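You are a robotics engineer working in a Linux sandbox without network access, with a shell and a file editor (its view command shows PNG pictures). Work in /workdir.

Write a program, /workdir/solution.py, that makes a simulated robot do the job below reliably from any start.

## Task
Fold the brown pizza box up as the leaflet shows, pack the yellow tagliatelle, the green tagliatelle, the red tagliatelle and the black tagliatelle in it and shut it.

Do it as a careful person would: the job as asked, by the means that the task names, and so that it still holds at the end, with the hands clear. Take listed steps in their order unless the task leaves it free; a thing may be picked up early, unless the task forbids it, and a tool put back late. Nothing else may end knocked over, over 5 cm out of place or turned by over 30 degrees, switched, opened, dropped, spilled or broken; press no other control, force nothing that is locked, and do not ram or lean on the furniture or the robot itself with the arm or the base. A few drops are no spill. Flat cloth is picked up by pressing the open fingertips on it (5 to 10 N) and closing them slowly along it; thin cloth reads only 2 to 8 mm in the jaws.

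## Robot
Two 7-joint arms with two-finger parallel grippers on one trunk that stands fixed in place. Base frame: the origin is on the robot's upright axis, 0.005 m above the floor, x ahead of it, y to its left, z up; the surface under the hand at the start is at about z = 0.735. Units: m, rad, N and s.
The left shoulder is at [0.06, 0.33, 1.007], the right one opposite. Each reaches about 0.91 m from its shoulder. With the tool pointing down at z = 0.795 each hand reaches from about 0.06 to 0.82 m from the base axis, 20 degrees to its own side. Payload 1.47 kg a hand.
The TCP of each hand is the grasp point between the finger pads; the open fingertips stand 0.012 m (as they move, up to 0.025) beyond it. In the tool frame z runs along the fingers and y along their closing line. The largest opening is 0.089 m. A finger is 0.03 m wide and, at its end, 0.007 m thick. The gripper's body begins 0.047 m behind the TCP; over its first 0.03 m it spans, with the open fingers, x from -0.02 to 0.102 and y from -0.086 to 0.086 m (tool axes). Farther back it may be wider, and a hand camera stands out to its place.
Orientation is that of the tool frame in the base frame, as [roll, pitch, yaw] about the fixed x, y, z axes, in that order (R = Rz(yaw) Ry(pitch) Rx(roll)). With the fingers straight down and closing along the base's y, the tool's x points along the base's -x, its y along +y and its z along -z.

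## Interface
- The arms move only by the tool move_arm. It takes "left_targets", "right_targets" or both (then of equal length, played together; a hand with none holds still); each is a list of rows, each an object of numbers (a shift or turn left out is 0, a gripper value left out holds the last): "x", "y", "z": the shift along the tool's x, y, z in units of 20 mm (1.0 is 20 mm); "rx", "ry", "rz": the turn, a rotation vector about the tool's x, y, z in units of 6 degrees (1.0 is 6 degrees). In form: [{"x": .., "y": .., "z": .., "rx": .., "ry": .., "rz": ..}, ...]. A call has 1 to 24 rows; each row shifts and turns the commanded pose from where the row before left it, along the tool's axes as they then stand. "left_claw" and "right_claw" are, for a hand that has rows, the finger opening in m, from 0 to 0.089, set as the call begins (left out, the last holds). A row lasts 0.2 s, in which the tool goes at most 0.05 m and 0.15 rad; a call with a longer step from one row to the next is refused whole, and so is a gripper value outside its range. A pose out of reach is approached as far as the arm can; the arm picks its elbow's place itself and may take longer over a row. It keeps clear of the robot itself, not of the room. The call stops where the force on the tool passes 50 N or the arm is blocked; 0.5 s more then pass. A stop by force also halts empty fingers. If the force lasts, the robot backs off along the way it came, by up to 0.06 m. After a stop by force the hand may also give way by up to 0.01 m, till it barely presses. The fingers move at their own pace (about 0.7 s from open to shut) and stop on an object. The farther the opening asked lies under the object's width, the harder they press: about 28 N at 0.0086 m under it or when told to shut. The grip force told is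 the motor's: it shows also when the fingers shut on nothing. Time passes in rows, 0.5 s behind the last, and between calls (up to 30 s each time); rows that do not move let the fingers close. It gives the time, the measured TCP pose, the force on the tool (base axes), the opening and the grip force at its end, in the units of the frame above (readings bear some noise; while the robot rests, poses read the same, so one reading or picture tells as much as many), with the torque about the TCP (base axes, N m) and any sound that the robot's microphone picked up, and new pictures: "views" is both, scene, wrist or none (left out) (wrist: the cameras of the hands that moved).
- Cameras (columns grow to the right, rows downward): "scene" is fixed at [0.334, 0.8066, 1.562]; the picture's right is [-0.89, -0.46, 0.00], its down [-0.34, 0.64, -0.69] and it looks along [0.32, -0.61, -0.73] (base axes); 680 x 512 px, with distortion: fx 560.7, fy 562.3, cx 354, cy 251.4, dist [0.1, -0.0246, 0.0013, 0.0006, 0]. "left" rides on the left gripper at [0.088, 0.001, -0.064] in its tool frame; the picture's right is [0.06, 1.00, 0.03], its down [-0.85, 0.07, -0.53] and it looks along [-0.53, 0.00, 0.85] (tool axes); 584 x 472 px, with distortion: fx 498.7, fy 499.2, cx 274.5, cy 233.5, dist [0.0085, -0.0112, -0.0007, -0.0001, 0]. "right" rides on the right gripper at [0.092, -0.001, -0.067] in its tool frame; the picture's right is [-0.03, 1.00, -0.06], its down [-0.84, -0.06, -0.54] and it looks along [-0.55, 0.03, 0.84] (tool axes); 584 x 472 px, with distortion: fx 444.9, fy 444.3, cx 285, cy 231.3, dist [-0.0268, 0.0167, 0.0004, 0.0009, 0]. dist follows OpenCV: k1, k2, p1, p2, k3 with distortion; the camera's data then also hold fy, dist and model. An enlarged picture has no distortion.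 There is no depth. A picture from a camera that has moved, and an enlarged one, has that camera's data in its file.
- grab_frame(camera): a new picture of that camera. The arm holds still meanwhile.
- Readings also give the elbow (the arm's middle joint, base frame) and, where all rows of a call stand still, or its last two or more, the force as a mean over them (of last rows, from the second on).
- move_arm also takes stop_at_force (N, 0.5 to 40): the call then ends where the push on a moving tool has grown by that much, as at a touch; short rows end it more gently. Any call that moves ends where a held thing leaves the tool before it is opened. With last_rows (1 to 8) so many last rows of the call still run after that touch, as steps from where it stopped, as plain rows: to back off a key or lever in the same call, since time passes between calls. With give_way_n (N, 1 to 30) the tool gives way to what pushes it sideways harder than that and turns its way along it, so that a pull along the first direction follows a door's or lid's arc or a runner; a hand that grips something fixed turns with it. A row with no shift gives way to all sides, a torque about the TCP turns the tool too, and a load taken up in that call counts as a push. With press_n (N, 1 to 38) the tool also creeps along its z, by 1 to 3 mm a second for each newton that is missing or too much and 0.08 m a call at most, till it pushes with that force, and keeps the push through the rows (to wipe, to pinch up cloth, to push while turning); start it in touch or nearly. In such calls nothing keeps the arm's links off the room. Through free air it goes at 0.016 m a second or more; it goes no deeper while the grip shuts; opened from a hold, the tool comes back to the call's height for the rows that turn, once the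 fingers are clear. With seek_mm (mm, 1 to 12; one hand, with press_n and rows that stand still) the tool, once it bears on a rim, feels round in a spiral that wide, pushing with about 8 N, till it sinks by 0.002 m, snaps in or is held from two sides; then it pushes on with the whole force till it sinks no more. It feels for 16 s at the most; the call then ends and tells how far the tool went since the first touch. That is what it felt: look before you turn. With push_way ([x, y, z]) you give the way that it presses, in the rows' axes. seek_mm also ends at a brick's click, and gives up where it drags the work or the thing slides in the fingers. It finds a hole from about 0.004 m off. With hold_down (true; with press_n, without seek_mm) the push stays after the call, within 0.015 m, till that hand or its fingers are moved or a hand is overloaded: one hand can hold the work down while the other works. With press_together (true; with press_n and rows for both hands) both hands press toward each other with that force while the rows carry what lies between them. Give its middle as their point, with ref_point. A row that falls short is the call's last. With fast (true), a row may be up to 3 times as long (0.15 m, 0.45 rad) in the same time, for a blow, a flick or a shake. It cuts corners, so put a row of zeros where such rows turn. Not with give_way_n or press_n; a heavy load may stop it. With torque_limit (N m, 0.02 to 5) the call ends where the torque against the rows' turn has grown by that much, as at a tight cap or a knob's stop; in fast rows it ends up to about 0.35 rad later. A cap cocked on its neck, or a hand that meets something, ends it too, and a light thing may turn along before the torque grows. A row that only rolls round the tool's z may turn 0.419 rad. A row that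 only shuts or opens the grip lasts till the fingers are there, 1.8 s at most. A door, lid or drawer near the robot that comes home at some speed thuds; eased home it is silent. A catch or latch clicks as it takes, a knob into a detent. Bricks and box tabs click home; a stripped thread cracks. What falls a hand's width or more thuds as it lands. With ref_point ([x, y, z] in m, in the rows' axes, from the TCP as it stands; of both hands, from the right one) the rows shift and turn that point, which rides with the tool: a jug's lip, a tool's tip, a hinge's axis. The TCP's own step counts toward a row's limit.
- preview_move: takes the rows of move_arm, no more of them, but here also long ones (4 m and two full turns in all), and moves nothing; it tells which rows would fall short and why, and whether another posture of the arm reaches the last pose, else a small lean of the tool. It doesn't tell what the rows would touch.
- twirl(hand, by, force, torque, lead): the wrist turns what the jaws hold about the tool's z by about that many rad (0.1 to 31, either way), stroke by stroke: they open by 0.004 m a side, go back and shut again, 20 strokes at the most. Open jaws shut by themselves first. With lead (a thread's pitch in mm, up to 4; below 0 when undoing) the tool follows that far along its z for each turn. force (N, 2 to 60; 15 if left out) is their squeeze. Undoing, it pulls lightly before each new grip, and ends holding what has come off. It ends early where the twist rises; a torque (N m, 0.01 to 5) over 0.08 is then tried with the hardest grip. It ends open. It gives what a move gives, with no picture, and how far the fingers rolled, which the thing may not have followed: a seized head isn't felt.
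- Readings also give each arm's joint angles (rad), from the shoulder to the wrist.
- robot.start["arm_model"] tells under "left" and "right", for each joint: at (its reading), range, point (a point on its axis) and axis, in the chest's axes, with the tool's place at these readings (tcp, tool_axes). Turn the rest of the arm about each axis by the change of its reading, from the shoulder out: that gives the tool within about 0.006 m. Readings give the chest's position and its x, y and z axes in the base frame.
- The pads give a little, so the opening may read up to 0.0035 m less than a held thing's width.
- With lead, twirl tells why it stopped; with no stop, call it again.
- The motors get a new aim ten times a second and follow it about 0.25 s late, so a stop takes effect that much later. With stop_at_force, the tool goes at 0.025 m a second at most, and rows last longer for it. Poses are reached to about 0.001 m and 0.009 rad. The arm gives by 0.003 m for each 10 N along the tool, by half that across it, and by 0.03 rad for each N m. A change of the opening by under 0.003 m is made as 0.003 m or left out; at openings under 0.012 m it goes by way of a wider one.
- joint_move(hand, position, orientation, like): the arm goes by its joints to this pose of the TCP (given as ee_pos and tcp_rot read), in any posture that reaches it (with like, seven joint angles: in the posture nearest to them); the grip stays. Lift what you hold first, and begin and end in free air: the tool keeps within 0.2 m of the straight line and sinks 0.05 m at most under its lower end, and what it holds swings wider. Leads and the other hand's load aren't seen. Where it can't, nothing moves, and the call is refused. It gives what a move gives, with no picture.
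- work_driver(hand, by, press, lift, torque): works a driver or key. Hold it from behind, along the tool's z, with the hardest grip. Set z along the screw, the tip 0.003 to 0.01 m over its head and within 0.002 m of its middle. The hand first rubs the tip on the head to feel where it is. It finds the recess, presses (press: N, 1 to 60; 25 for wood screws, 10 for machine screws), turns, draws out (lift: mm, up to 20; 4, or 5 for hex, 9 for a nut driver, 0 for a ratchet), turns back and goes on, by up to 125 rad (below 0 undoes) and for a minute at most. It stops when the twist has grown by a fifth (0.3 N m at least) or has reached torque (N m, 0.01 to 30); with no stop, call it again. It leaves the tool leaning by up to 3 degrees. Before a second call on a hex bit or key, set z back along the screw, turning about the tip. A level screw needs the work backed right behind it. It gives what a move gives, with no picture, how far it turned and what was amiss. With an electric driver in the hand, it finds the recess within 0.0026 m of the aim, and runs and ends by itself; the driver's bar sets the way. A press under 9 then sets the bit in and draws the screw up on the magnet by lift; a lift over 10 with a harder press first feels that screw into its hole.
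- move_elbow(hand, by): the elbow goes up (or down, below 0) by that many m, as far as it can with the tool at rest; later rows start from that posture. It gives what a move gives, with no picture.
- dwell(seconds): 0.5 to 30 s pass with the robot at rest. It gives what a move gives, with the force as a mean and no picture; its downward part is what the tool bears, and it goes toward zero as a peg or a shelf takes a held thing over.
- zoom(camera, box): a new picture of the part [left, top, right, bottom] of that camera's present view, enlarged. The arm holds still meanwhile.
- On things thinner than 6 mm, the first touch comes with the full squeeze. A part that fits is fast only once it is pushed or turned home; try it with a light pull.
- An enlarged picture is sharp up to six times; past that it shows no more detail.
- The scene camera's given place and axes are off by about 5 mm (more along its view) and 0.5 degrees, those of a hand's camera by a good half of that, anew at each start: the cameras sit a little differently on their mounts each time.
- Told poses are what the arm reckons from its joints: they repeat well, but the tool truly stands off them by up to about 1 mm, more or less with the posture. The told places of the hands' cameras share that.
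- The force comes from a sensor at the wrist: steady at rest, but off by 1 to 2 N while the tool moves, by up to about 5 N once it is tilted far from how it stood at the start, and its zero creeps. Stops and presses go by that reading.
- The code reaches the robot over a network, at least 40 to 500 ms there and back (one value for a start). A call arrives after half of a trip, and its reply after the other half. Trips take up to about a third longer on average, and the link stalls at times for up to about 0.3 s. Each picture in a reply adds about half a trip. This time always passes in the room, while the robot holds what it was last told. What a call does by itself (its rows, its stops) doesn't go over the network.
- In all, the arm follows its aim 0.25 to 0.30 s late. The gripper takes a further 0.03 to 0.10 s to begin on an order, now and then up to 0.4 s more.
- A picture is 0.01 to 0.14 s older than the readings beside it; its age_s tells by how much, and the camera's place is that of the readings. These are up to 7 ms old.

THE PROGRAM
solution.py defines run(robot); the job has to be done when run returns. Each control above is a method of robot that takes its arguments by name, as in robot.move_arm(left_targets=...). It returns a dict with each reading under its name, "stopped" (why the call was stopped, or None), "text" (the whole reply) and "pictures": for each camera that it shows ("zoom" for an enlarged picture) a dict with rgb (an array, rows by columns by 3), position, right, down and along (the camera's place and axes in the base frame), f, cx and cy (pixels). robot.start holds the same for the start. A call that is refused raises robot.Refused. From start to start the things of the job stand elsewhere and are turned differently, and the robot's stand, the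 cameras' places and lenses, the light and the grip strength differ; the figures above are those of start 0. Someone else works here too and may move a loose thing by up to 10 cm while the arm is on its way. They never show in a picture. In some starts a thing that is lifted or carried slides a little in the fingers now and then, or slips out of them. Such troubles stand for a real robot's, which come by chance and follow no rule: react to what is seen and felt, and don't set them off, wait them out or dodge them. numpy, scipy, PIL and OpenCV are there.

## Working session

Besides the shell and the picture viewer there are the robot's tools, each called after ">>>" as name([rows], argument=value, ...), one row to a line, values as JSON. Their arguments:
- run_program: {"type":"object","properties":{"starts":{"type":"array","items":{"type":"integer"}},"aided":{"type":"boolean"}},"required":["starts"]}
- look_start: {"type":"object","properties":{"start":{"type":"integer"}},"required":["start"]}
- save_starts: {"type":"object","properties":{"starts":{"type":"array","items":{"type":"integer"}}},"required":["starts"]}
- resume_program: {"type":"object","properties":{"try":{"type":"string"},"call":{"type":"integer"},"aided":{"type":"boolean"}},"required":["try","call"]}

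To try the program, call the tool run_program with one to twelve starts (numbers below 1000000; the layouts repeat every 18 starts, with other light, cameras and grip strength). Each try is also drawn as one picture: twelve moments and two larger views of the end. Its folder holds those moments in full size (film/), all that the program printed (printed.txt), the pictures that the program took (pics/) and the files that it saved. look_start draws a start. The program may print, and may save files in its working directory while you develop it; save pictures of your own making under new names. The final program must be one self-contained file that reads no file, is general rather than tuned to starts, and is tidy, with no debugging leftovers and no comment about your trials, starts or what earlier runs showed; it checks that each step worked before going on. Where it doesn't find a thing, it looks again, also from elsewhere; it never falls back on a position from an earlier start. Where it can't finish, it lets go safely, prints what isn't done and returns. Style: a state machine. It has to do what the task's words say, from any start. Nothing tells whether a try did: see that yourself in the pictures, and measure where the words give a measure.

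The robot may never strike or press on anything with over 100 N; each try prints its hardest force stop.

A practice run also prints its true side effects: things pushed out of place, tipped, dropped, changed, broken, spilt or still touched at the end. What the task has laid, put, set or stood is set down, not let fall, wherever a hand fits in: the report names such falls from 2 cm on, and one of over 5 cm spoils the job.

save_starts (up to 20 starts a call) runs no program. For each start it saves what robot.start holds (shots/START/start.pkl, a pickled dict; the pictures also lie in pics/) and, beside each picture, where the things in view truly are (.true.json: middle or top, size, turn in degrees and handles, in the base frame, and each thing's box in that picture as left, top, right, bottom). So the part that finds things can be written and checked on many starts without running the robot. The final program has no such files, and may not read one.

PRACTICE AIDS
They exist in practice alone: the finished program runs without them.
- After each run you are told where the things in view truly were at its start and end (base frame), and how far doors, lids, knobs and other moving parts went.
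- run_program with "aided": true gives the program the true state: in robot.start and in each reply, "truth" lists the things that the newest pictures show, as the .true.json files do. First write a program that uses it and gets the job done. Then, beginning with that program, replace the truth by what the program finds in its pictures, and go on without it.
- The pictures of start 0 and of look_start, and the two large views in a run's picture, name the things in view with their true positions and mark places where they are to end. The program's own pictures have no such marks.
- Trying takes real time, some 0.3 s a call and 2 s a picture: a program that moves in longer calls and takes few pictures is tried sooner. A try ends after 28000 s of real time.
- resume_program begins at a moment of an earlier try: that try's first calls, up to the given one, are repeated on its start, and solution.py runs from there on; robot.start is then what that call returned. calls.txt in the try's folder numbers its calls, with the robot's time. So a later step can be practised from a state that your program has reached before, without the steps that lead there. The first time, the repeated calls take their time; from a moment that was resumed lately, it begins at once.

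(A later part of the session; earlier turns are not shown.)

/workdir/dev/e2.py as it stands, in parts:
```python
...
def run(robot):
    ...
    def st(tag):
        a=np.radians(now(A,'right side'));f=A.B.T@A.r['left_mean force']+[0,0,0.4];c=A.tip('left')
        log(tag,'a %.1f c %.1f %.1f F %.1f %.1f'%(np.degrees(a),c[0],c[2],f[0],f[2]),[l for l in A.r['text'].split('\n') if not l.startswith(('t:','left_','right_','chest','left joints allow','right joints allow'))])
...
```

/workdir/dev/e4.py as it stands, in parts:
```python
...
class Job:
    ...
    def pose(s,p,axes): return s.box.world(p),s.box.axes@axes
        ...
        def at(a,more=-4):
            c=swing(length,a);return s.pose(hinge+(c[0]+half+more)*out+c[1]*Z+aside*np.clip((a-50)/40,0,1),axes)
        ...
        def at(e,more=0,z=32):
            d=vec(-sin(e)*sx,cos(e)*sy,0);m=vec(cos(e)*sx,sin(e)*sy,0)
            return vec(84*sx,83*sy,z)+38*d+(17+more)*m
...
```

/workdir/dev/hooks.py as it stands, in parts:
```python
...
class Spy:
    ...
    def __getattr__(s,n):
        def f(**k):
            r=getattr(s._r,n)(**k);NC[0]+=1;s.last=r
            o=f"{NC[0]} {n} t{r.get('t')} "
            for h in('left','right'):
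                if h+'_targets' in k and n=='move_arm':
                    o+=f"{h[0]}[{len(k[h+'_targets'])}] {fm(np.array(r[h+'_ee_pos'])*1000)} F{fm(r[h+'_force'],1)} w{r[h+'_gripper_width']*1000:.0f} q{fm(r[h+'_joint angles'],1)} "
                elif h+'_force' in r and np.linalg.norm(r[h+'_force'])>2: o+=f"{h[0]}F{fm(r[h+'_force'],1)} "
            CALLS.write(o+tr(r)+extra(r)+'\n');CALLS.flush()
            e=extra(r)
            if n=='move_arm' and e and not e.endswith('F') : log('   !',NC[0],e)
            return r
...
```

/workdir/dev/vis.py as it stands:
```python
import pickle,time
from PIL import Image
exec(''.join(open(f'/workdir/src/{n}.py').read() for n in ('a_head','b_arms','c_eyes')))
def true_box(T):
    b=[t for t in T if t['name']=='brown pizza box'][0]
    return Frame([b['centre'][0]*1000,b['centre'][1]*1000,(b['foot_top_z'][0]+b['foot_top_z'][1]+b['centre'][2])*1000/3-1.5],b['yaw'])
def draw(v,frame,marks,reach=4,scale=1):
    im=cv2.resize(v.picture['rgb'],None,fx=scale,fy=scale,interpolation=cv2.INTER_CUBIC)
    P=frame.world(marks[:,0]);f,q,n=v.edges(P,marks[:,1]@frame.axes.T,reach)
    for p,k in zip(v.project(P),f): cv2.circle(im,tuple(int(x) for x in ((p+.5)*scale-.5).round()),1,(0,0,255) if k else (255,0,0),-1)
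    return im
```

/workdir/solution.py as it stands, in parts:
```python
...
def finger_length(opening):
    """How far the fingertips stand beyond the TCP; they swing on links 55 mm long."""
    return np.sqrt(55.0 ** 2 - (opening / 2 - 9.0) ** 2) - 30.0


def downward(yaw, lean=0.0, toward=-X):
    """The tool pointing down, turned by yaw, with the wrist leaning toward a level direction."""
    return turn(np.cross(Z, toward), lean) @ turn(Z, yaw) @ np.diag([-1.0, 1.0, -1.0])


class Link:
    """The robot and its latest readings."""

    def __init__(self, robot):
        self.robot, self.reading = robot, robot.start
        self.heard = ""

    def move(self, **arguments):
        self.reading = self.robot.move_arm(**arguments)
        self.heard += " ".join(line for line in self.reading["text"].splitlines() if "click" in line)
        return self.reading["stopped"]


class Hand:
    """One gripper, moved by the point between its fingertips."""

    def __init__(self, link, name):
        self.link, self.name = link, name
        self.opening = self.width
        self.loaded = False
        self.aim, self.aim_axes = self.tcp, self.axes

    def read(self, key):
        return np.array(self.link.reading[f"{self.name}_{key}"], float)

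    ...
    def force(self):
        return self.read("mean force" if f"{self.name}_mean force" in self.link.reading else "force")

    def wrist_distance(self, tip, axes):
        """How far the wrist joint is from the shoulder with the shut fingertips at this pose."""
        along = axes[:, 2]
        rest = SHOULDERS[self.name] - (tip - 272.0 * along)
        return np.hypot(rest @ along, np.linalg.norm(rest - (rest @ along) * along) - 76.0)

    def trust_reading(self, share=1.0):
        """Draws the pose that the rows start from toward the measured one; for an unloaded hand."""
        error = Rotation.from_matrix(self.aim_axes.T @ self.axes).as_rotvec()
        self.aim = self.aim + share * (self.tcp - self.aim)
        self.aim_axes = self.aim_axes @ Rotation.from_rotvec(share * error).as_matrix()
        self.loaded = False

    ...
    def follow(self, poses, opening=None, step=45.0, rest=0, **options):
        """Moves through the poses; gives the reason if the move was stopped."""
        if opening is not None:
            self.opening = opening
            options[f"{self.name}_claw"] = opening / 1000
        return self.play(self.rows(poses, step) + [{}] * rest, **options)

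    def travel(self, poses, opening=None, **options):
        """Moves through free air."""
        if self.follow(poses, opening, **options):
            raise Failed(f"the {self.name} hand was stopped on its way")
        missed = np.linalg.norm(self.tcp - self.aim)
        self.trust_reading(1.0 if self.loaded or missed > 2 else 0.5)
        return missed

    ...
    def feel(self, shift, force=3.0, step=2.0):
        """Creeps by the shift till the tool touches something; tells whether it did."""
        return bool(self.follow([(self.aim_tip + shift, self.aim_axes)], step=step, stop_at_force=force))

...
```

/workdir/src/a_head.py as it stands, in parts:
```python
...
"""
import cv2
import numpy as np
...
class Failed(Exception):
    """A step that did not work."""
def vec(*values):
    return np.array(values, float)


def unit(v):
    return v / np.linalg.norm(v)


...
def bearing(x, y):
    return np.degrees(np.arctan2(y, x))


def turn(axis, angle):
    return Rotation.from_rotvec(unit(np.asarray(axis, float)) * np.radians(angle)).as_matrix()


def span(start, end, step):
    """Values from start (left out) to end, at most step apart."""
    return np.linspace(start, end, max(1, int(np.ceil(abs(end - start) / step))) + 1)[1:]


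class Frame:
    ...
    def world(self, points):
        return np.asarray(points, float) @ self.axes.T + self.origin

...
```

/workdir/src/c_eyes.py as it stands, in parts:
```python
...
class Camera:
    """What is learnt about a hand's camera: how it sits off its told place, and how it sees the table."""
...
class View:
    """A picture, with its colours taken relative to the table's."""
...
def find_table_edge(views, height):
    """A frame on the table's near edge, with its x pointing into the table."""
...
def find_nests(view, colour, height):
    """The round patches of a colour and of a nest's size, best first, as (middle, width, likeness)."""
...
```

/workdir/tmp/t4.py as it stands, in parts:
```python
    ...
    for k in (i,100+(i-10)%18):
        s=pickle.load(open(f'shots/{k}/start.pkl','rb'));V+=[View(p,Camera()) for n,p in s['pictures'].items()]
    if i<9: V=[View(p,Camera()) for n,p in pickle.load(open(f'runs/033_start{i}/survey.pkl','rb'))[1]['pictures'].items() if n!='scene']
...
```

```bash
cd /workdir
cut -c1-130 runs/023_start5/log.txt; cut -c1-130 runs/024_start5/log.txt; head -16 runs/025_start5/log.txt | cut -c1-150; grep -h "left the tool" runs/0[23]*/all.txt | sed 's/.*stopped/stopped/' | head -2; grep -c "left the tool" runs/0[23]*/all.txt | grep -v ":0"
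```

```text
3 t146 fold 90.0 l(95.7 34.9 40.4) F(1.4 -0.6 -0.3) rF(0 -2 36) box(476 127 743)4 LBe=-38 LFe=-38 Ls=87 RBe=-30 RFe=-30 Rs=94 
4 t148 fold 140.0 l(62.6 34.8 32.8) F(3.0 0.4 0.4) Rs=140 
5 t150 pressed l(53.3 35.0 17.6) F(7.6 0.3 18.7) RBe=-79 RFe=-79 Rs=162 
7 t153 rest l(124.6 8.7 63.2) F(0.1 0.4 -0.7) RBe=-39 RFe=-39 Rs=90 
10 t158 ear60 l(60.7 117.3 32.2) F(3.4 2.1 -1.5) RBe=55 Rs=92 
11 t162 ear l(60.2 48.1 32.0) F(-1.3 0.1 -0.8) RBe=168 Rs=83 
12 t164 rest l(59.8 116.9 85.5) F(-0.1 0.1 -0.8) RBe=89 
14 t169 ear60 l(-59.5 117.3 32.0) F(-0.7 1.7 -1.4) LBe=56 Ls=91 
15 t172 ear l(-59.9 48.6 32.0) F(1.2 0.6 -0.9) LBe=167 Ls=82 
16 t174 rest l(-59.2 117.1 85.5) F(-0.7 0.6 -1.0) LBe=85 
17 t176 letgo r(-0.5 -20.8 51.0) F(1.4 -0.8 -0.7) 
19 t181 hold r(-1.2 -175.6 4.8) F(1.8 -0.3 13.4) 
21 t186 ear60 l(-59.6 -116.9 31.4) F(-1.4 -0.7 -1.3) rF(2 -0 16) LFe=57 Ls=92 
22 t189 ear l(-60.8 -48.3 31.8) F(0.5 -0.1 -0.7) LFe=165 Ls=76 
23 t191 rest l(-60.4 -117.0 84.2) F(-0.6 0.4 -0.9) LFe=84 
25 t196 ear60 l(59.2 -117.1 31.7) F(0.6 -0.2 -1.0) RFe=57 Rs=92 
26 t199 ear l(60.5 -47.5 32.0) F(-1.3 0.6 -0.4) RFe=165 Rs=79 
27 t201 rest l(59.1 -116.6 84.0) F(-0.5 0.2 -0.6) RFe=85 
29 t204 nudge l(95.5 0.1 42.7) F(2.5 0.8 -0.7) box(474 127 743)5 Rs=92 
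31 t208 nudged l(110.0 -0.3 84.6) F(-0.2 0.7 -0.9) 
33 t212 nudge l(-95.1 0.3 41.1) F(-3.7 1.1 0.0) box(477 127 743)4 Ls=92 
35 t215 nudged l(-110.2 -0.4 85.5) F(-0.6 0.4 -0.9) Ls=88 
36 t216 letgo r(-1.4 -175.9 53.3) F(1.3 -0.9 -0.3) 
39 t225 hold l(-2.0 51.5 3.2) F(-1.8 2.7 27.5) rF(1 -1 -0) 
41 t228 table r(-0.6 -211.5 0.8) F(0.1 -0.4 0.4) lF(-2 3 33) 
42 t229 load r(0.2 -205.9 0.9) F(-0.0 -0.2 0.6) 
43 t230 load r(-0.1 -202.6 0.5) F(0.3 -4.2 0.5) 
44 t231 load r(0.3 -201.6 0.6) F(-2.9 -12.2 4.2) 
45 t232 load r(0.6 -201.0 0.7) F(-2.5 -16.4 5.9) 
46 t233 load r(1.6 -200.1 0.6) F(-3.0 -18.7 6.6) 
47 t234 load r(1.8 -199.7 0.6) F(-2.8 -19.1 6.7) 
48 t236 pry 14.0 r(1.9 -198.2 9.1) F(-1.0 -17.8 1.7) I=5 T=4 
49 t238 pry 28.0 r(2.0 -194.1 21.2) F(-1.5 -19.3 4.4) box(478 129 743)4 I=12 T=11 
50 t240 pry 50.0 r(2.1 -178.9 40.6) F(-3.2 -16.7 13.1) I=39 
51 t242 free r(-0.2 -202.7 36.2) F(0.1 -0.7 0.6) lF(-2 7 34) I=15 T=-1 
53 t244 wall 10.0 r(-0.6 -208.3 4.5) F(-1.0 -4.0 0.5) T=1 
54 t245 wall 30.0 r(0.2 -186.3 35.4) F(1.3 -3.0 -0.5) F=11 I=29 T=8 
55 t247 wall 60.0 r(-0.0 -143.7 70.1) F(0.7 -4.5 2.2) F=35 I=40 Rs=89 T=14 
56 t248 wall 80.0 r(0.1 -112.5 83.3) F(0.8 -3.0 2.2) F=61 I=36 LFe=86 RFe=87 T=11 
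57 t250 wall 100.0 r(-0.6 -82.7 86.5) F(0.3 -2.1 2.1) F=86 I=30 LFe=89 Ls=86 RFe=89 T=8 
58 t251 plate r(-0.1 -85.4 73.7) F(0.6 -2.1 4.3) F=90 I=28 
59 t253 plate 12 r(-0.1 -77.1 66.8) F(-3.4 -9.6 8.0) I=36 LFe=93 RFe=93 T=26 
60 t254 plate 25 r(0.5 -73.4 63.3) F(-2.1 -6.7 8.6) T=42 
61 t255 plate 40 r(0.6 -71.3 59.8) F(-1.5 -5.3 12.0) Rs=88 T=56 
62 t256 plate 55 r(1.0 -69.2 56.9) F(-2.1 -4.2 14.3) I=32 LFe=95 T=70 
63 t257 plate 70 r(1.7 -65.0 53.7) F(-0.4 -3.3 15.4) Ls=88 T=76 
64 t258 plate 85 r(1.3 -63.6 47.6) F(0.8 0.5 11.0) LFe=93 Ls=90 Rs=90 T=93 
65 t260 released r(-0.0 -160.2 80.0) F(0.3 -0.3 0.4) F=51 I=19 LFe=86 Ls=88 RFe=87 T=46 
66 t263 tilted r(-0.2 -118.2 54.7) F(1.7 -1.4 -0.4) w61.1 F=55 T=48 
67 t265 vee 60 r(0.3 -72.6 52.9) F(0.7 -5.6 0.5) w62.1 F=85 LFe=89 RFe=89 
68 t266 vee 75 57 r(0.2 -68.6 48.5) F(0.8 -3.8 0.5) w56.8 F=90 LFe=91 T=53 
69 t267 vee 90 53 r(0.2 -67.3 43.7) F(1.7 -2.8 0.6) w52.8 I=23 T=64 
70 t268 vee 105 47 r(0.0 -67.4 38.6) F(1.9 -2.5 2.9) w47.2 I=26 LFe=93 T=75 
71 t270 vee 120 40 r(0.2 -68.4 33.5) F(1.5 -1.7 2.9) w41.3 I=29 LFe=90 T=86 
72 t271 vee 135 33 r(0.1 -70.9 29.1) F(0.6 -2.9 4.2) w35.2 I=34 Ls=90 T=96 
73 t272 vee 150 25 r(-0.1 -74.4 25.9) F(0.2 -2.9 4.6) w28.0 I=47 T=98 
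74 t273 vee 165 17 r(0.1 -77.8 23.5) F(-0.2 -1.9 5.0) w21.1 I=62 
75 t275 vee 180 8 r(-0.1 -78.4 24.7) F(-1.3 -1.1 9.6) w23.2 I=66 T=93 
76 t276 pinch r(-0.2 -78.5 24.7) F(-1.2 -0.9 9.5) w23.2 
77 t278 open r(-0.4 -77.2 26.4) F(0.4 0.8 1.6) w40.8 F=88 I=54 T=90 
78 t279 up r(0.1 -83.8 89.4) F(-0.2 -0.3 0.7) w40.0 F=52 I=35 LFe=86 Ls=88 RFe=87 T=54 
79 t281 letgo l(-1.2 47.8 56.2) F(-0.8 0.7 -1.0) 
1 t275 low r(-1.3 -73.5 5.3) F(0.1 2.2 1.6) w32.8 lF(-1 6 33) box(478 128 743)4 F=89 I=59 LBe=85 LFe=90 Ls=90 RBe=89 Rs=90 T=97 
2 t276 pinch 25 r(-1.4 -74.1 3.8) F(0.6 3.6 0.5) w27.5 I=63 
3 t277 pinch 18 r(-1.9 -77.0 4.1) F(0.4 5.8 -4.1) w22.7 I=80 T=85 
4 t278 pinch 12 r(-2.5 -80.4 5.5) F(0.4 5.8 -5.0) w16.8 I=98 T=73 
5 t279 pinch 0 r(-1.6 -84.3 6.8) F(-2.3 0.7 -7.1) w9.1 I=109 T=71 
6 t281 lift r(-1.8 -84.1 12.8) F(-0.3 5.0 -10.8) w9.6 lF(-1 2 33) box(478 126 747)4 tilt2 B=2 
7 t285 down r(-1.2 -84.8 5.3) F(-8.6 -7.2 12.2) w9.1 box(479 126 743)4 B=0 I=107 T=73 
9 t289 open r(-1.2 -84.7 6.5) F(-0.0 -0.6 -0.3) w39.7 I=103 T=76 
10 t290 up r(-0.8 -84.5 87.1) F(0.0 -1.1 0.1) w39.7 
11 t292 letgo l(-0.8 48.4 55.4) F(-0.7 0.5 -1.1) 
   ! 2 heard: click, click
2 t299 home r(-1.7 -81.6 56.2) F(-0.2 -2.1 31.0) box(478 127 743)4 F=90 I=88 LBe=85 LFe=90 Ls=90 RBe=89 Rs=90 T=91 
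3 t301 letgo r(-3.0 -84.4 96.7) F(-0.1 -1.0 0.6) box(477 125 743)4 
5 t303 grip r(-0.2 -83.4 30.7) F(0.0 -0.9 1.0) w9.6 
7 t307 tilted r(0.4 -88.3 30.9) F(0.2 -0.7 0.2) w9.6 box(478 123 755)4 tilt8 
8 t308 under l(-0.7 336.5 11.5) F(-1.3 0.7 -1.3) 
9 t310 level r(-0.0 -83.9 30.6) F(0.3 -0.9 0.5) w9.6 box(477 124 743)4 Lid=4 
10 t311 back 30.0 l(0.0 306.9 104.9) F(-1.1 2.2 -1.3) r(-0.1 -84.1 30.6) F(-0.2 -2.3 0.7) w9.6 box(477 124 745)4 tilt1 Lid=14 Fl=2 
11 t313 back 60.0 l(0.0 218.6 199.8) F(-0.4 1.8 -1.1) r(-0.1 -83.7 30.7) F(0.2 -1.5 0.6) w9.6 
12 t315 back 85.0 l(-0.8 115.7 234.6) F(-0.9 1.5 -1.0) r(-0.2 -83.8 30.6) F(0.4 -1.6 0.3) w9.6 Lid=12 
13 t316 back 100.0 l(0.1 48.1 232.1) F(-1.1 1.9 -1.1) r(0.2 -84.1 30.6) F(0.7 -1.6 0.2) w9.6 
14 t319 rest l(-0.6 296.4 123.6) F(-0.4 0.0 -1.3) r(-0.0 -83.7 30.9) F(0.4 -0.8 0.9) w9.6 box(477 124 743)4 Lid=0 
17 t322 free r(-0.3 -83.8 120.4) F(0.3 -0.8 0.0) w29.6 
22 t329 laid r(10.6 226.2 16.0) F(0.9 -0.8 0.4) w29.6 box(477 137 786)4 tilt30 B=30 
   ! 24 stopped in row 12 (right hand): the arm was blocked (hand on something outside); the commanded pose is now the measured one
24 t333 hold r(9.4 225.1 6.0) F(0.6 2.1 21.9) 
stopped in row 2 (right hand): the held thing left the tool; the commanded pose is now the measured one
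stopped in row 2 (right hand): the held thing left the tool; the commanded pose is now the measured one
runs/021_start5/all.txt:1
runs/022_start5/all.txt:1
runs/029_start5/all.txt:1
```

```bash
cd /workdir && head -14 runs/028_start5/log.txt | cut -c1-130; tail -24 runs/030_start5/log.txt | cut -c1-140; cut -c1-150 runs/032_start5/log.txt; grep pressed runs/022_start5/log.txt
```

```text
2 t327 hold r(-1.3 19.2 4.2) F(-0.1 -3.2 23.4) box(478 125 743)4 B=34 F=90 I=89 LBe=86 LFe=90 Ls=90 RBe=89 Rs=90 T=90 
3 t329 above l(-121.0 321.1 184.6) F(-0.8 0.5 -1.2) w88.8 rF(-0 -4 31) RFe=90 
4 t331 around l(-120.7 227.4 110.8) F(-1.0 0.6 -1.3) w88.8 
5 t333 pinch l(-121.0 217.5 103.3) F(-0.4 0.9 -1.0) w2.9 B=38 
6 t334 spin 45 l(-110.1 202.5 131.6) F(-0.5 -7.6 -10.8) w4.5 rF(1 5 28) box(475 130 743)3 B=43 Lw=40 
7 t336 spin 90 l(-79.1 195.4 141.6) F(-0.3 -6.3 -8.0) w4.5 Lw=84 
8 t338 spin 110 l(-64.1 197.8 139.5) F(-0.7 -5.7 -8.8) w4.8 Lw=102 Lid=-5 
9 t339 spin 125 l(-54.4 200.8 135.8) F(-1.4 -5.7 -8.5) w5.1 Lw=115 
10 t340 spin 135 l(-49.1 204.1 131.7) F(-2.9 -3.6 -6.7) w6.1 Lw=122 Fl=-10 
13 t343 back l(-92.6 198.3 139.5) F(2.5 -5.9 -10.0) w3.2 Lw=69 
14 t345 open l(-92.2 197.9 139.0) F(-0.3 0.4 -1.3) w24.0 B=35 Lw=64 
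15 t346 out l(-95.5 290.1 225.6) F(-0.6 0.4 -1.2) w24.0 
17 t350 above l(120.7 322.5 185.2) F(-1.1 0.6 -1.0) w88.8 
18 t352 around l(120.7 226.7 111.0) F(-0.8 0.8 -0.8) w88.8 
8 t380 160 l(64.7 121.8 185.3) F(5.4 0.8 -2.3) w14.7 box(473 132 743)5 B=75 Rw=154 
9 t382 crush l(63.2 124.2 185.5) F(1.9 0.9 -0.8) w6.7 Rw=172 
12 t383 open l(77.2 108.1 182.6) F(-0.6 1.0 -1.5) w36.5 Lw=64 Lid=5 Rw=111 
13 t388 out l(93.9 359.6 102.6) F(-0.5 -0.3 -1.0) w36.0 B=35 LBe=86 Lid=0 Rw=93 
14 t391 above l(-93.7 360.0 102.1) F(-0.7 0.3 -1.4) w36.0 
15 t393 under l(-93.1 256.0 64.9) F(-0.8 0.6 -1.3) w36.0 
16 t395 upright l(-93.5 121.8 179.7) F(-2.3 1.1 0.0) w36.0 B=75 LBe=89 Lid=6 
17 t397 90 l(-86.1 114.1 178.7) F(-5.8 1.0 -0.6) w32.0 Lw=96 
18 t398 120 l(-73.5 110.9 181.7) F(-6.1 0.9 -3.3) w32.8 Lw=120 Lid=4 
19 t400 150 l(-70.7 119.3 180.8) F(-7.7 0.3 -0.9) w17.3 box(475 131 743)5 Lw=143 
20 t401 160 l(-65.5 120.3 180.7) F(-8.5 0.4 -3.9) w16.0 box(477 131 743)4 Lw=147 
21 t402 crush l(-63.9 123.4 181.4) F(-3.7 0.4 -4.0) w6.4 Lw=172 
23 t404 open l(-76.3 108.8 182.3) F(-0.8 0.9 -0.8) w36.5 B=74 Lw=107 Lid=5 
24 t408 out l(-93.7 359.5 102.5) F(-0.7 0.1 -0.9) w36.0 B=35 LBe=86 Lw=92 Lid=0 
26 t411 around l(-0.7 294.9 141.1) F(-0.6 1.0 -1.5) w88.8 
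27 t413 pinch l(-0.8 284.4 134.4) F(-0.2 0.9 -1.1) w3.2 
28 t414 low l(-0.6 307.3 90.7) F(0.5 0.8 -1.1) w3.2 B=23 Lid=-2 
29 t416 flap 45 l(-0.7 296.0 101.2) F(-2.6 -0.2 -0.4) w3.5 B=22 Fl=44 
30 t418 flap 90 l(-0.9 278.9 101.4) F(-3.8 -4.3 -0.7) w3.5 Lid=0 Fl=88 
31 t419 flap 110 l(-0.8 271.4 97.9) F(-3.1 -5.2 -0.8) w3.5 Fl=108 
32 t421 back l(-0.7 266.2 143.2) F(-1.7 -2.4 -3.0) w3.2 B=33 Fl=55 
33 t423 open l(-0.2 267.8 143.4) F(-0.9 -0.2 -1.5) w24.0 Fl=54 
34 t424 out l(-0.7 269.0 213.8) F(-0.4 0.9 -1.3) w24.0 
35 t425 letgo r(0.9 11.7 46.1) F(0.8 -1.0 -0.5) box(476 128 743)4 
1 t429 under l(0.3 282.9 53.8) F(-0.5 0.7 -1.4) box(476 128 743)4 B=33 I=89 LBe=85 LFe=90 Ls=90 Fl=54 RBe=89 Rs=90 T=90 
3 t434 upright l(0.4 104.5 204.2) F(-0.3 1.2 -1.0) r(-0.1 -94.7 40.0) F(1.6 -1.3 -0.5) box(476 129 746)4 tilt2 B=80 Lw=92 Lid=6 Rw=93 
4 t437 down l(1.0 78.7 94.3) F(-1.0 3.6 1.6) r(-0.1 -95.1 40.0) F(1.4 -3.6 -0.3) box(476 126 743)4 B=90 LBe=90 Lid=13 
5 t439 145 l(1.5 58.3 76.3) F(-0.5 2.8 2.9) r(0.2 -95.3 40.0) F(1.6 -3.0 -1.2) Lid=52 
6 t441 away l(1.4 57.8 76.2) F(-0.5 2.0 2.4) r(0.1 -170.3 140.2) F(1.4 -0.9 -0.6) box(476 124 743)4 
7 t442 158 l(1.4 52.3 67.3) F(-2.0 0.6 4.2) r(0.1 -170.0 139.8) F(1.6 -1.1 -0.5) Lid=68 
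[-1.46410057  1.3123312   2.20786242]
8 t443 158 l(1.5 53.0 68.3) F(-1.0 1.3 2.0) r(0.2 -170.0 139.7) F(1.5 -1.2 -0.6) Lid=66 
10 t447 flap l(1.5 58.0 68.3) F(-0.9 2.0 1.3) r(-0.0 -85.5 93.4) F(2.3 -2.8 0.2) Lid=68 Fl=70 
11 t448 flap l(2.5 54.3 66.9) F(-4.6 9.9 14.4) r(0.7 -75.2 87.8) F(1.4 -8.4 -1.9) Lid=71 Fl=96 
12 t450 flap l(2.8 53.2 63.7) F(-4.9 7.7 14.2) r(1.0 -78.0 72.0) F(2.2 -6.9 -1.9) box(478 124 743)4 Lid=77 
13 t452 flap l(2.7 52.7 61.3) F(-3.4 5.6 12.1) r(0.7 -79.9 61.0) F(2.4 -5.0 -1.2) Lid=81 
14 t454 off l(2.2 51.1 58.7) F(-0.1 2.1 4.5) r(-0.9 -54.2 120.4) F(0.5 -0.7 0.2) box(477 121 743)4 Lid=88 Fl=92 
15 t457 down l(2.1 51.1 58.3) F(0.4 1.8 3.3) r(-0.6 -57.5 62.5) F(0.9 -0.7 0.8) B=89 
16 t458 letgo l(1.9 50.9 104.1) F(-0.7 0.8 -1.5) B=88 Lid=91 Fl=88 
17 t461 pressed r(1.3 -55.4 51.1) F(-1.6 -3.4 12.9) Lid=95 Fl=85 
18 t462 letgo r(2.1 -55.4 93.4) F(0.7 -0.8 -0.1) box(478 123 743)4 
20 t466 end 
21 t466 end 
```

```bash
cd /workdir && cp src/b_arms.py dev/b_arms_old.py && sed -i 's/^import cv2/import re\n\nimport cv2/' src/a_head.py && cat > src/b_arms.py <<'E'
# ---------------------------------------------------------------- the hands

SHOULDERS = {"left": vec(60, 330, 1007), "right": vec(60, -330, 1007)}
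WRIST_REACH = 628.0
WIDE_OPEN = 89.0
HALF_FINGER, TIP_THICKNESS, BACK_THICKNESS = 16.0, 6.3, 14.0
CAMERA_PLACE, CAMERA_AXIS = vec(90, 0, -65), vec(-0.53, 0, 0.85)


def finger_length(opening):
    """How far the fingertips stand beyond the TCP; they swing on links 55 mm long."""
    return np.sqrt(55.0 ** 2 - (opening / 2 - 9.0) ** 2) - 30.0


def downward(yaw, lean=0.0, toward=-X):
    """The tool pointing down, turned by yaw, with the wrist leaning toward a level direction."""
    return turn(np.cross(Z, toward), lean) @ turn(Z, yaw) @ np.diag([-1.0, 1.0, -1.0])


def pointing(along, camera_side):
    return np.column_stack([camera_side, np.cross(along, camera_side), along])


def tip_droop(axes, opening=0.0):
    """How far the lowest corner of the fingertips lies under their middle."""
    return HALF_FINGER * abs(axes[2, 0]) + (opening / 2 + TIP_THICKNESS) * abs(axes[2, 1])


class Link:
    """The robot and its latest readings."""

    def __init__(self, robot):
        self.robot, self.reading = robot, robot.start
        self.clicks = 0

    def play(self, paths, **options):
        """Leads the hands together along their paths of TCP poses; gives the reason if they were stopped."""
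        while any(paths.values()):
            count = min(24, max(map(len, paths.values())))
            rows = {f"{hand.name}_targets": [hand.row(*path[k]) if k < len(path) else {} for k in range(count)]
                    for hand, path in paths.items()}
            self.reading = self.robot.move_arm(**rows, **options)
            self.clicks += self.reading["text"].count("click")
            stopped = self.reading["stopped"]
            if stopped:
                for hand in paths:
                    hand.trust_reading()
                if "left the tool" not in stopped or any(hand.carrying for hand in paths):
                    return stopped
                row = re.search(r"in row (\d+)", self.reading["text"])
                count = int(row[1]) if row else count
            paths = {hand: hand.subdivide(path[count:]) for hand, path in paths.items()}
        return None


class Hand:
    """One gripper, moved by the point between its fingertips."""

    def __init__(self, link, name):
        self.link, self.name, self.camera = link, name, Camera()
        self.opening = self.width
        self.loaded = self.carrying = False
        self.aim, self.aim_axes = self.tcp, self.axes

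    def read(self, key):
        return np.array(self.link.reading[f"{self.name}_{key}"], float)

    @property
    def tcp(self):
        return self.read("ee_pos") * 1000

    @property
    def axes(self):
        return Rotation.from_euler("xyz", self.read("tcp_rot")).as_matrix()

    @property
    def width(self):
        return float(self.read("gripper_width")) * 1000

    @property
    def tip(self):
        return self.tcp + self.axes[:, 2] * finger_length(self.width)

    @property
    def aim_tip(self):
        return self.aim + self.aim_axes[:, 2] * finger_length(self.opening)

    @property
    def force(self):
        return self.read("mean force" if f"{self.name}_mean force" in self.link.reading else "force")

    def view(self):
        return View(self.link.robot.grab_frame(camera=self.name)["pictures"][self.name], self.camera)

    def homeward(self, point):
        """The level way from a point to the shoulder."""
        return (SHOULDERS[self.name] - point) * [1, 1, 0]

    def heading(self, point):
        return bearing(*-self.homeward(point)[:2])

    def wrist_distance(self, tip, axes):
        """How far the wrist joint is from the shoulder with the shut fingertips at this pose."""
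        along = axes[:, 2]
        rest = SHOULDERS[self.name] - (tip - 272.0 * along)
        return np.hypot(rest @ along, np.linalg.norm(rest - (rest @ along) * along) - 76.0)

    def wrist_turn(self, tip, axes):
        """The tool's yaw, counted so that the camera never passes the shoulder, where the last joint ends."""
        middle = self.heading(tip) + (160 if self.name == "left" else -160)
        return (bearing(axes[1, 1] - axes[0, 0], -axes[0, 1] - axes[1, 0]) - middle + 180) % 360 + middle - 180

    def least_lean(self, tips, yaw, toward):
        """The least lean with which all these points are in reach."""
        return next((lean for lean in range(0, 50, 2)
                     if all(self.wrist_distance(tip, downward(yaw, lean, toward)) < WRIST_REACH for tip in tips)), 50)

    def trust_reading(self, share=1.0):
        """Draws the pose that the rows start from toward the measured one; for an unloaded hand."""
        error = Rotation.from_matrix(self.aim_axes.T @ self.axes).as_rotvec()
        self.aim = self.aim + share * (self.tcp - self.aim)
        self.aim_axes = self.aim_axes @ Rotation.from_rotvec(share * error).as_matrix()
        self.loaded = False

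    def subdivide(self, targets, step=45.0):
        """These TCP poses, with as many between them as the rows' limits ask for."""
        path = [(self.aim, self.aim_axes)]
        for place, axes in targets:
            start, start_axes = path[-1]
            rotation = Rotation.from_matrix(start_axes.T @ axes).as_rotvec()
            rows = max(1, np.linalg.norm(place - start) / step - 1e-6, np.linalg.norm(rotation) / 0.14 - 1e-6)
            path += [(start + k * (place - start), start_axes @ Rotation.from_rotvec(k * rotation).as_matrix())
                     for k in span(0, 1, 1 / rows)]
        return path[1:]

    def path(self, poses, step=45.0):
        return self.subdivide([(tip - axes[:, 2] * finger_length(self.opening), axes) for tip, axes in poses], step)

    def row(self, place, axes):
        rotation = Rotation.from_matrix(self.aim_axes.T @ axes).as_rotvec()
        values = [*(self.aim_axes.T @ (place - self.aim) / 20), *(np.degrees(rotation) / 6)]
        self.aim, self.aim_axes = place, axes
        return dict(zip(("x", "y", "z", "rx", "ry", "rz"), map(float, values)))

    def follow(self, poses, opening=None, step=45.0, rest=0, **options):
        """Moves through (tip, axes) poses, then rests for some rows; gives the reason if it was stopped."""
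        if opening is not None:
            self.opening = opening
            options[f"{self.name}_claw"] = float(opening) / 1000
        path = self.path(poses, step)
        return self.link.play({self: path + (path[-1:] or [(self.aim, self.aim_axes)]) * rest}, **options)

    def travel(self, poses, opening=None, **options):
        """Moves through poses that end in free air; gives how far the last one was missed."""
        if self.follow(poses, opening, **options):
            raise Failed(f"the {self.name} hand was stopped on its way")
        missed = np.linalg.norm(self.tcp - self.aim)
        self.trust_reading(1.0 if self.loaded or missed > 2 else 0.5)
        return missed

    def shifted(self, *shifts):
        return [(self.aim_tip + shift, self.aim_axes) for shift in shifts]

    def grip(self, opening):
        self.follow([], opening, rest=1)
        return self.width

    def roll_for(self, tip, axes):
        """Rolls the tool about its own axis till it is turned as in this pose."""
        angle = self.wrist_turn(tip, axes) - self.wrist_turn(self.aim_tip, self.aim_axes)
        self.link.play({self: [(self.aim, self.aim_axes @ turn(Z, -part)) for part in span(0, angle, 23)]})
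        self.trust_reading()

    def go(self, tip, axes, level, opening=None):
        """Goes to a pose in free air: up to a level, across, and down."""
        here = self.aim_tip
        poses = self.shifted((level - here[2]) * Z) if here[2] < level - 3 else []
        if abs(self.wrist_turn(tip, axes) - self.wrist_turn(here, self.aim_axes)) > 70:
            if poses:
                self.travel(poses)
            self.roll_for(tip, axes)
            poses = []
        if self.travel(poses + [(vec(*tip[:2], max(level, tip[2])), axes), (tip, axes)], opening) > 2:
            self.travel([(tip, axes)])

    def feel(self, shift, force=3.0):
        """Creeps by the shift till the tool touches something; tells whether it did."""
        return bool(self.follow(self.shifted(shift), step=2.0, stop_at_force=force))

    def press(self, direction, force, rows, **options):
        """Pushes in a direction with a force, or with what the outstretched arm can give."""
        most = np.interp(np.linalg.norm(self.homeward(self.tip)), [620, 700, 790, 840], [38, 34, 28, 24])
        way = [float(value) for value in self.aim_axes.T @ unit(direction)]
        stopped = self.follow([], rest=rows, press_n=float(min(force, most)), push_way=way, **options)
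        self.loaded = True
        return stopped

    def bearing_down(self):
        """The way to push so that the arm, as it gives, bears straight down."""
        return unit(0.35 * unit(self.homeward(self.tip)) - Z)

    def lift_off(self, height=45.0):
        """Ends a downward push and rises."""
        back = -self.bearing_down() * min(27, 0.75 * np.linalg.norm(self.force))
        self.travel(self.shifted(back, back + height * Z), step=20)


E
cat > tmp/t5.py <<'E'
exec(open('dev/vis.py').read())
ims=[]
for i in range(9):
    S=pickle.load(open(f'runs/033_start{i}/survey.pkl','rb'));tb=true_box(S[1]['truth'])
    C={'left':Camera(),'right':Camera()}
    V=[View(p,C[n]) for r in S[1:] for n,p in r['pictures'].items() if n!='scene']
    e=find_table_edge(V,tb.origin[2])
    g=e.world(np.moveaxis(np.mgrid[5:450:5,-450:700:5,5:6],0,-1)[:,:,0])
    free=np.any([v.at(v.table|v.card,g)>.5 for v in V],0)
    seen=np.sum([v.at(np.ones_like(v.table),g)>.5 for v in V],0)
    ob=ndimage.binary_opening(~free,np.ones((3,3)))
    ims.append(np.pad(np.dstack([ob*255,ob*(seen<2)*255,ob*(seen<1)*255]).astype(np.uint8),((1,1),(1,1),(0,0)),constant_values=90))
Image.fromarray(cv2.resize(np.vstack([np.hstack(ims[k:k+3]) for k in (0,3,6)]),None,fx=1.6,fy=1.6,interpolation=0)).save('tmp/m.png')
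E
python3 tmp/t5.py
```

```text
(no output)
```

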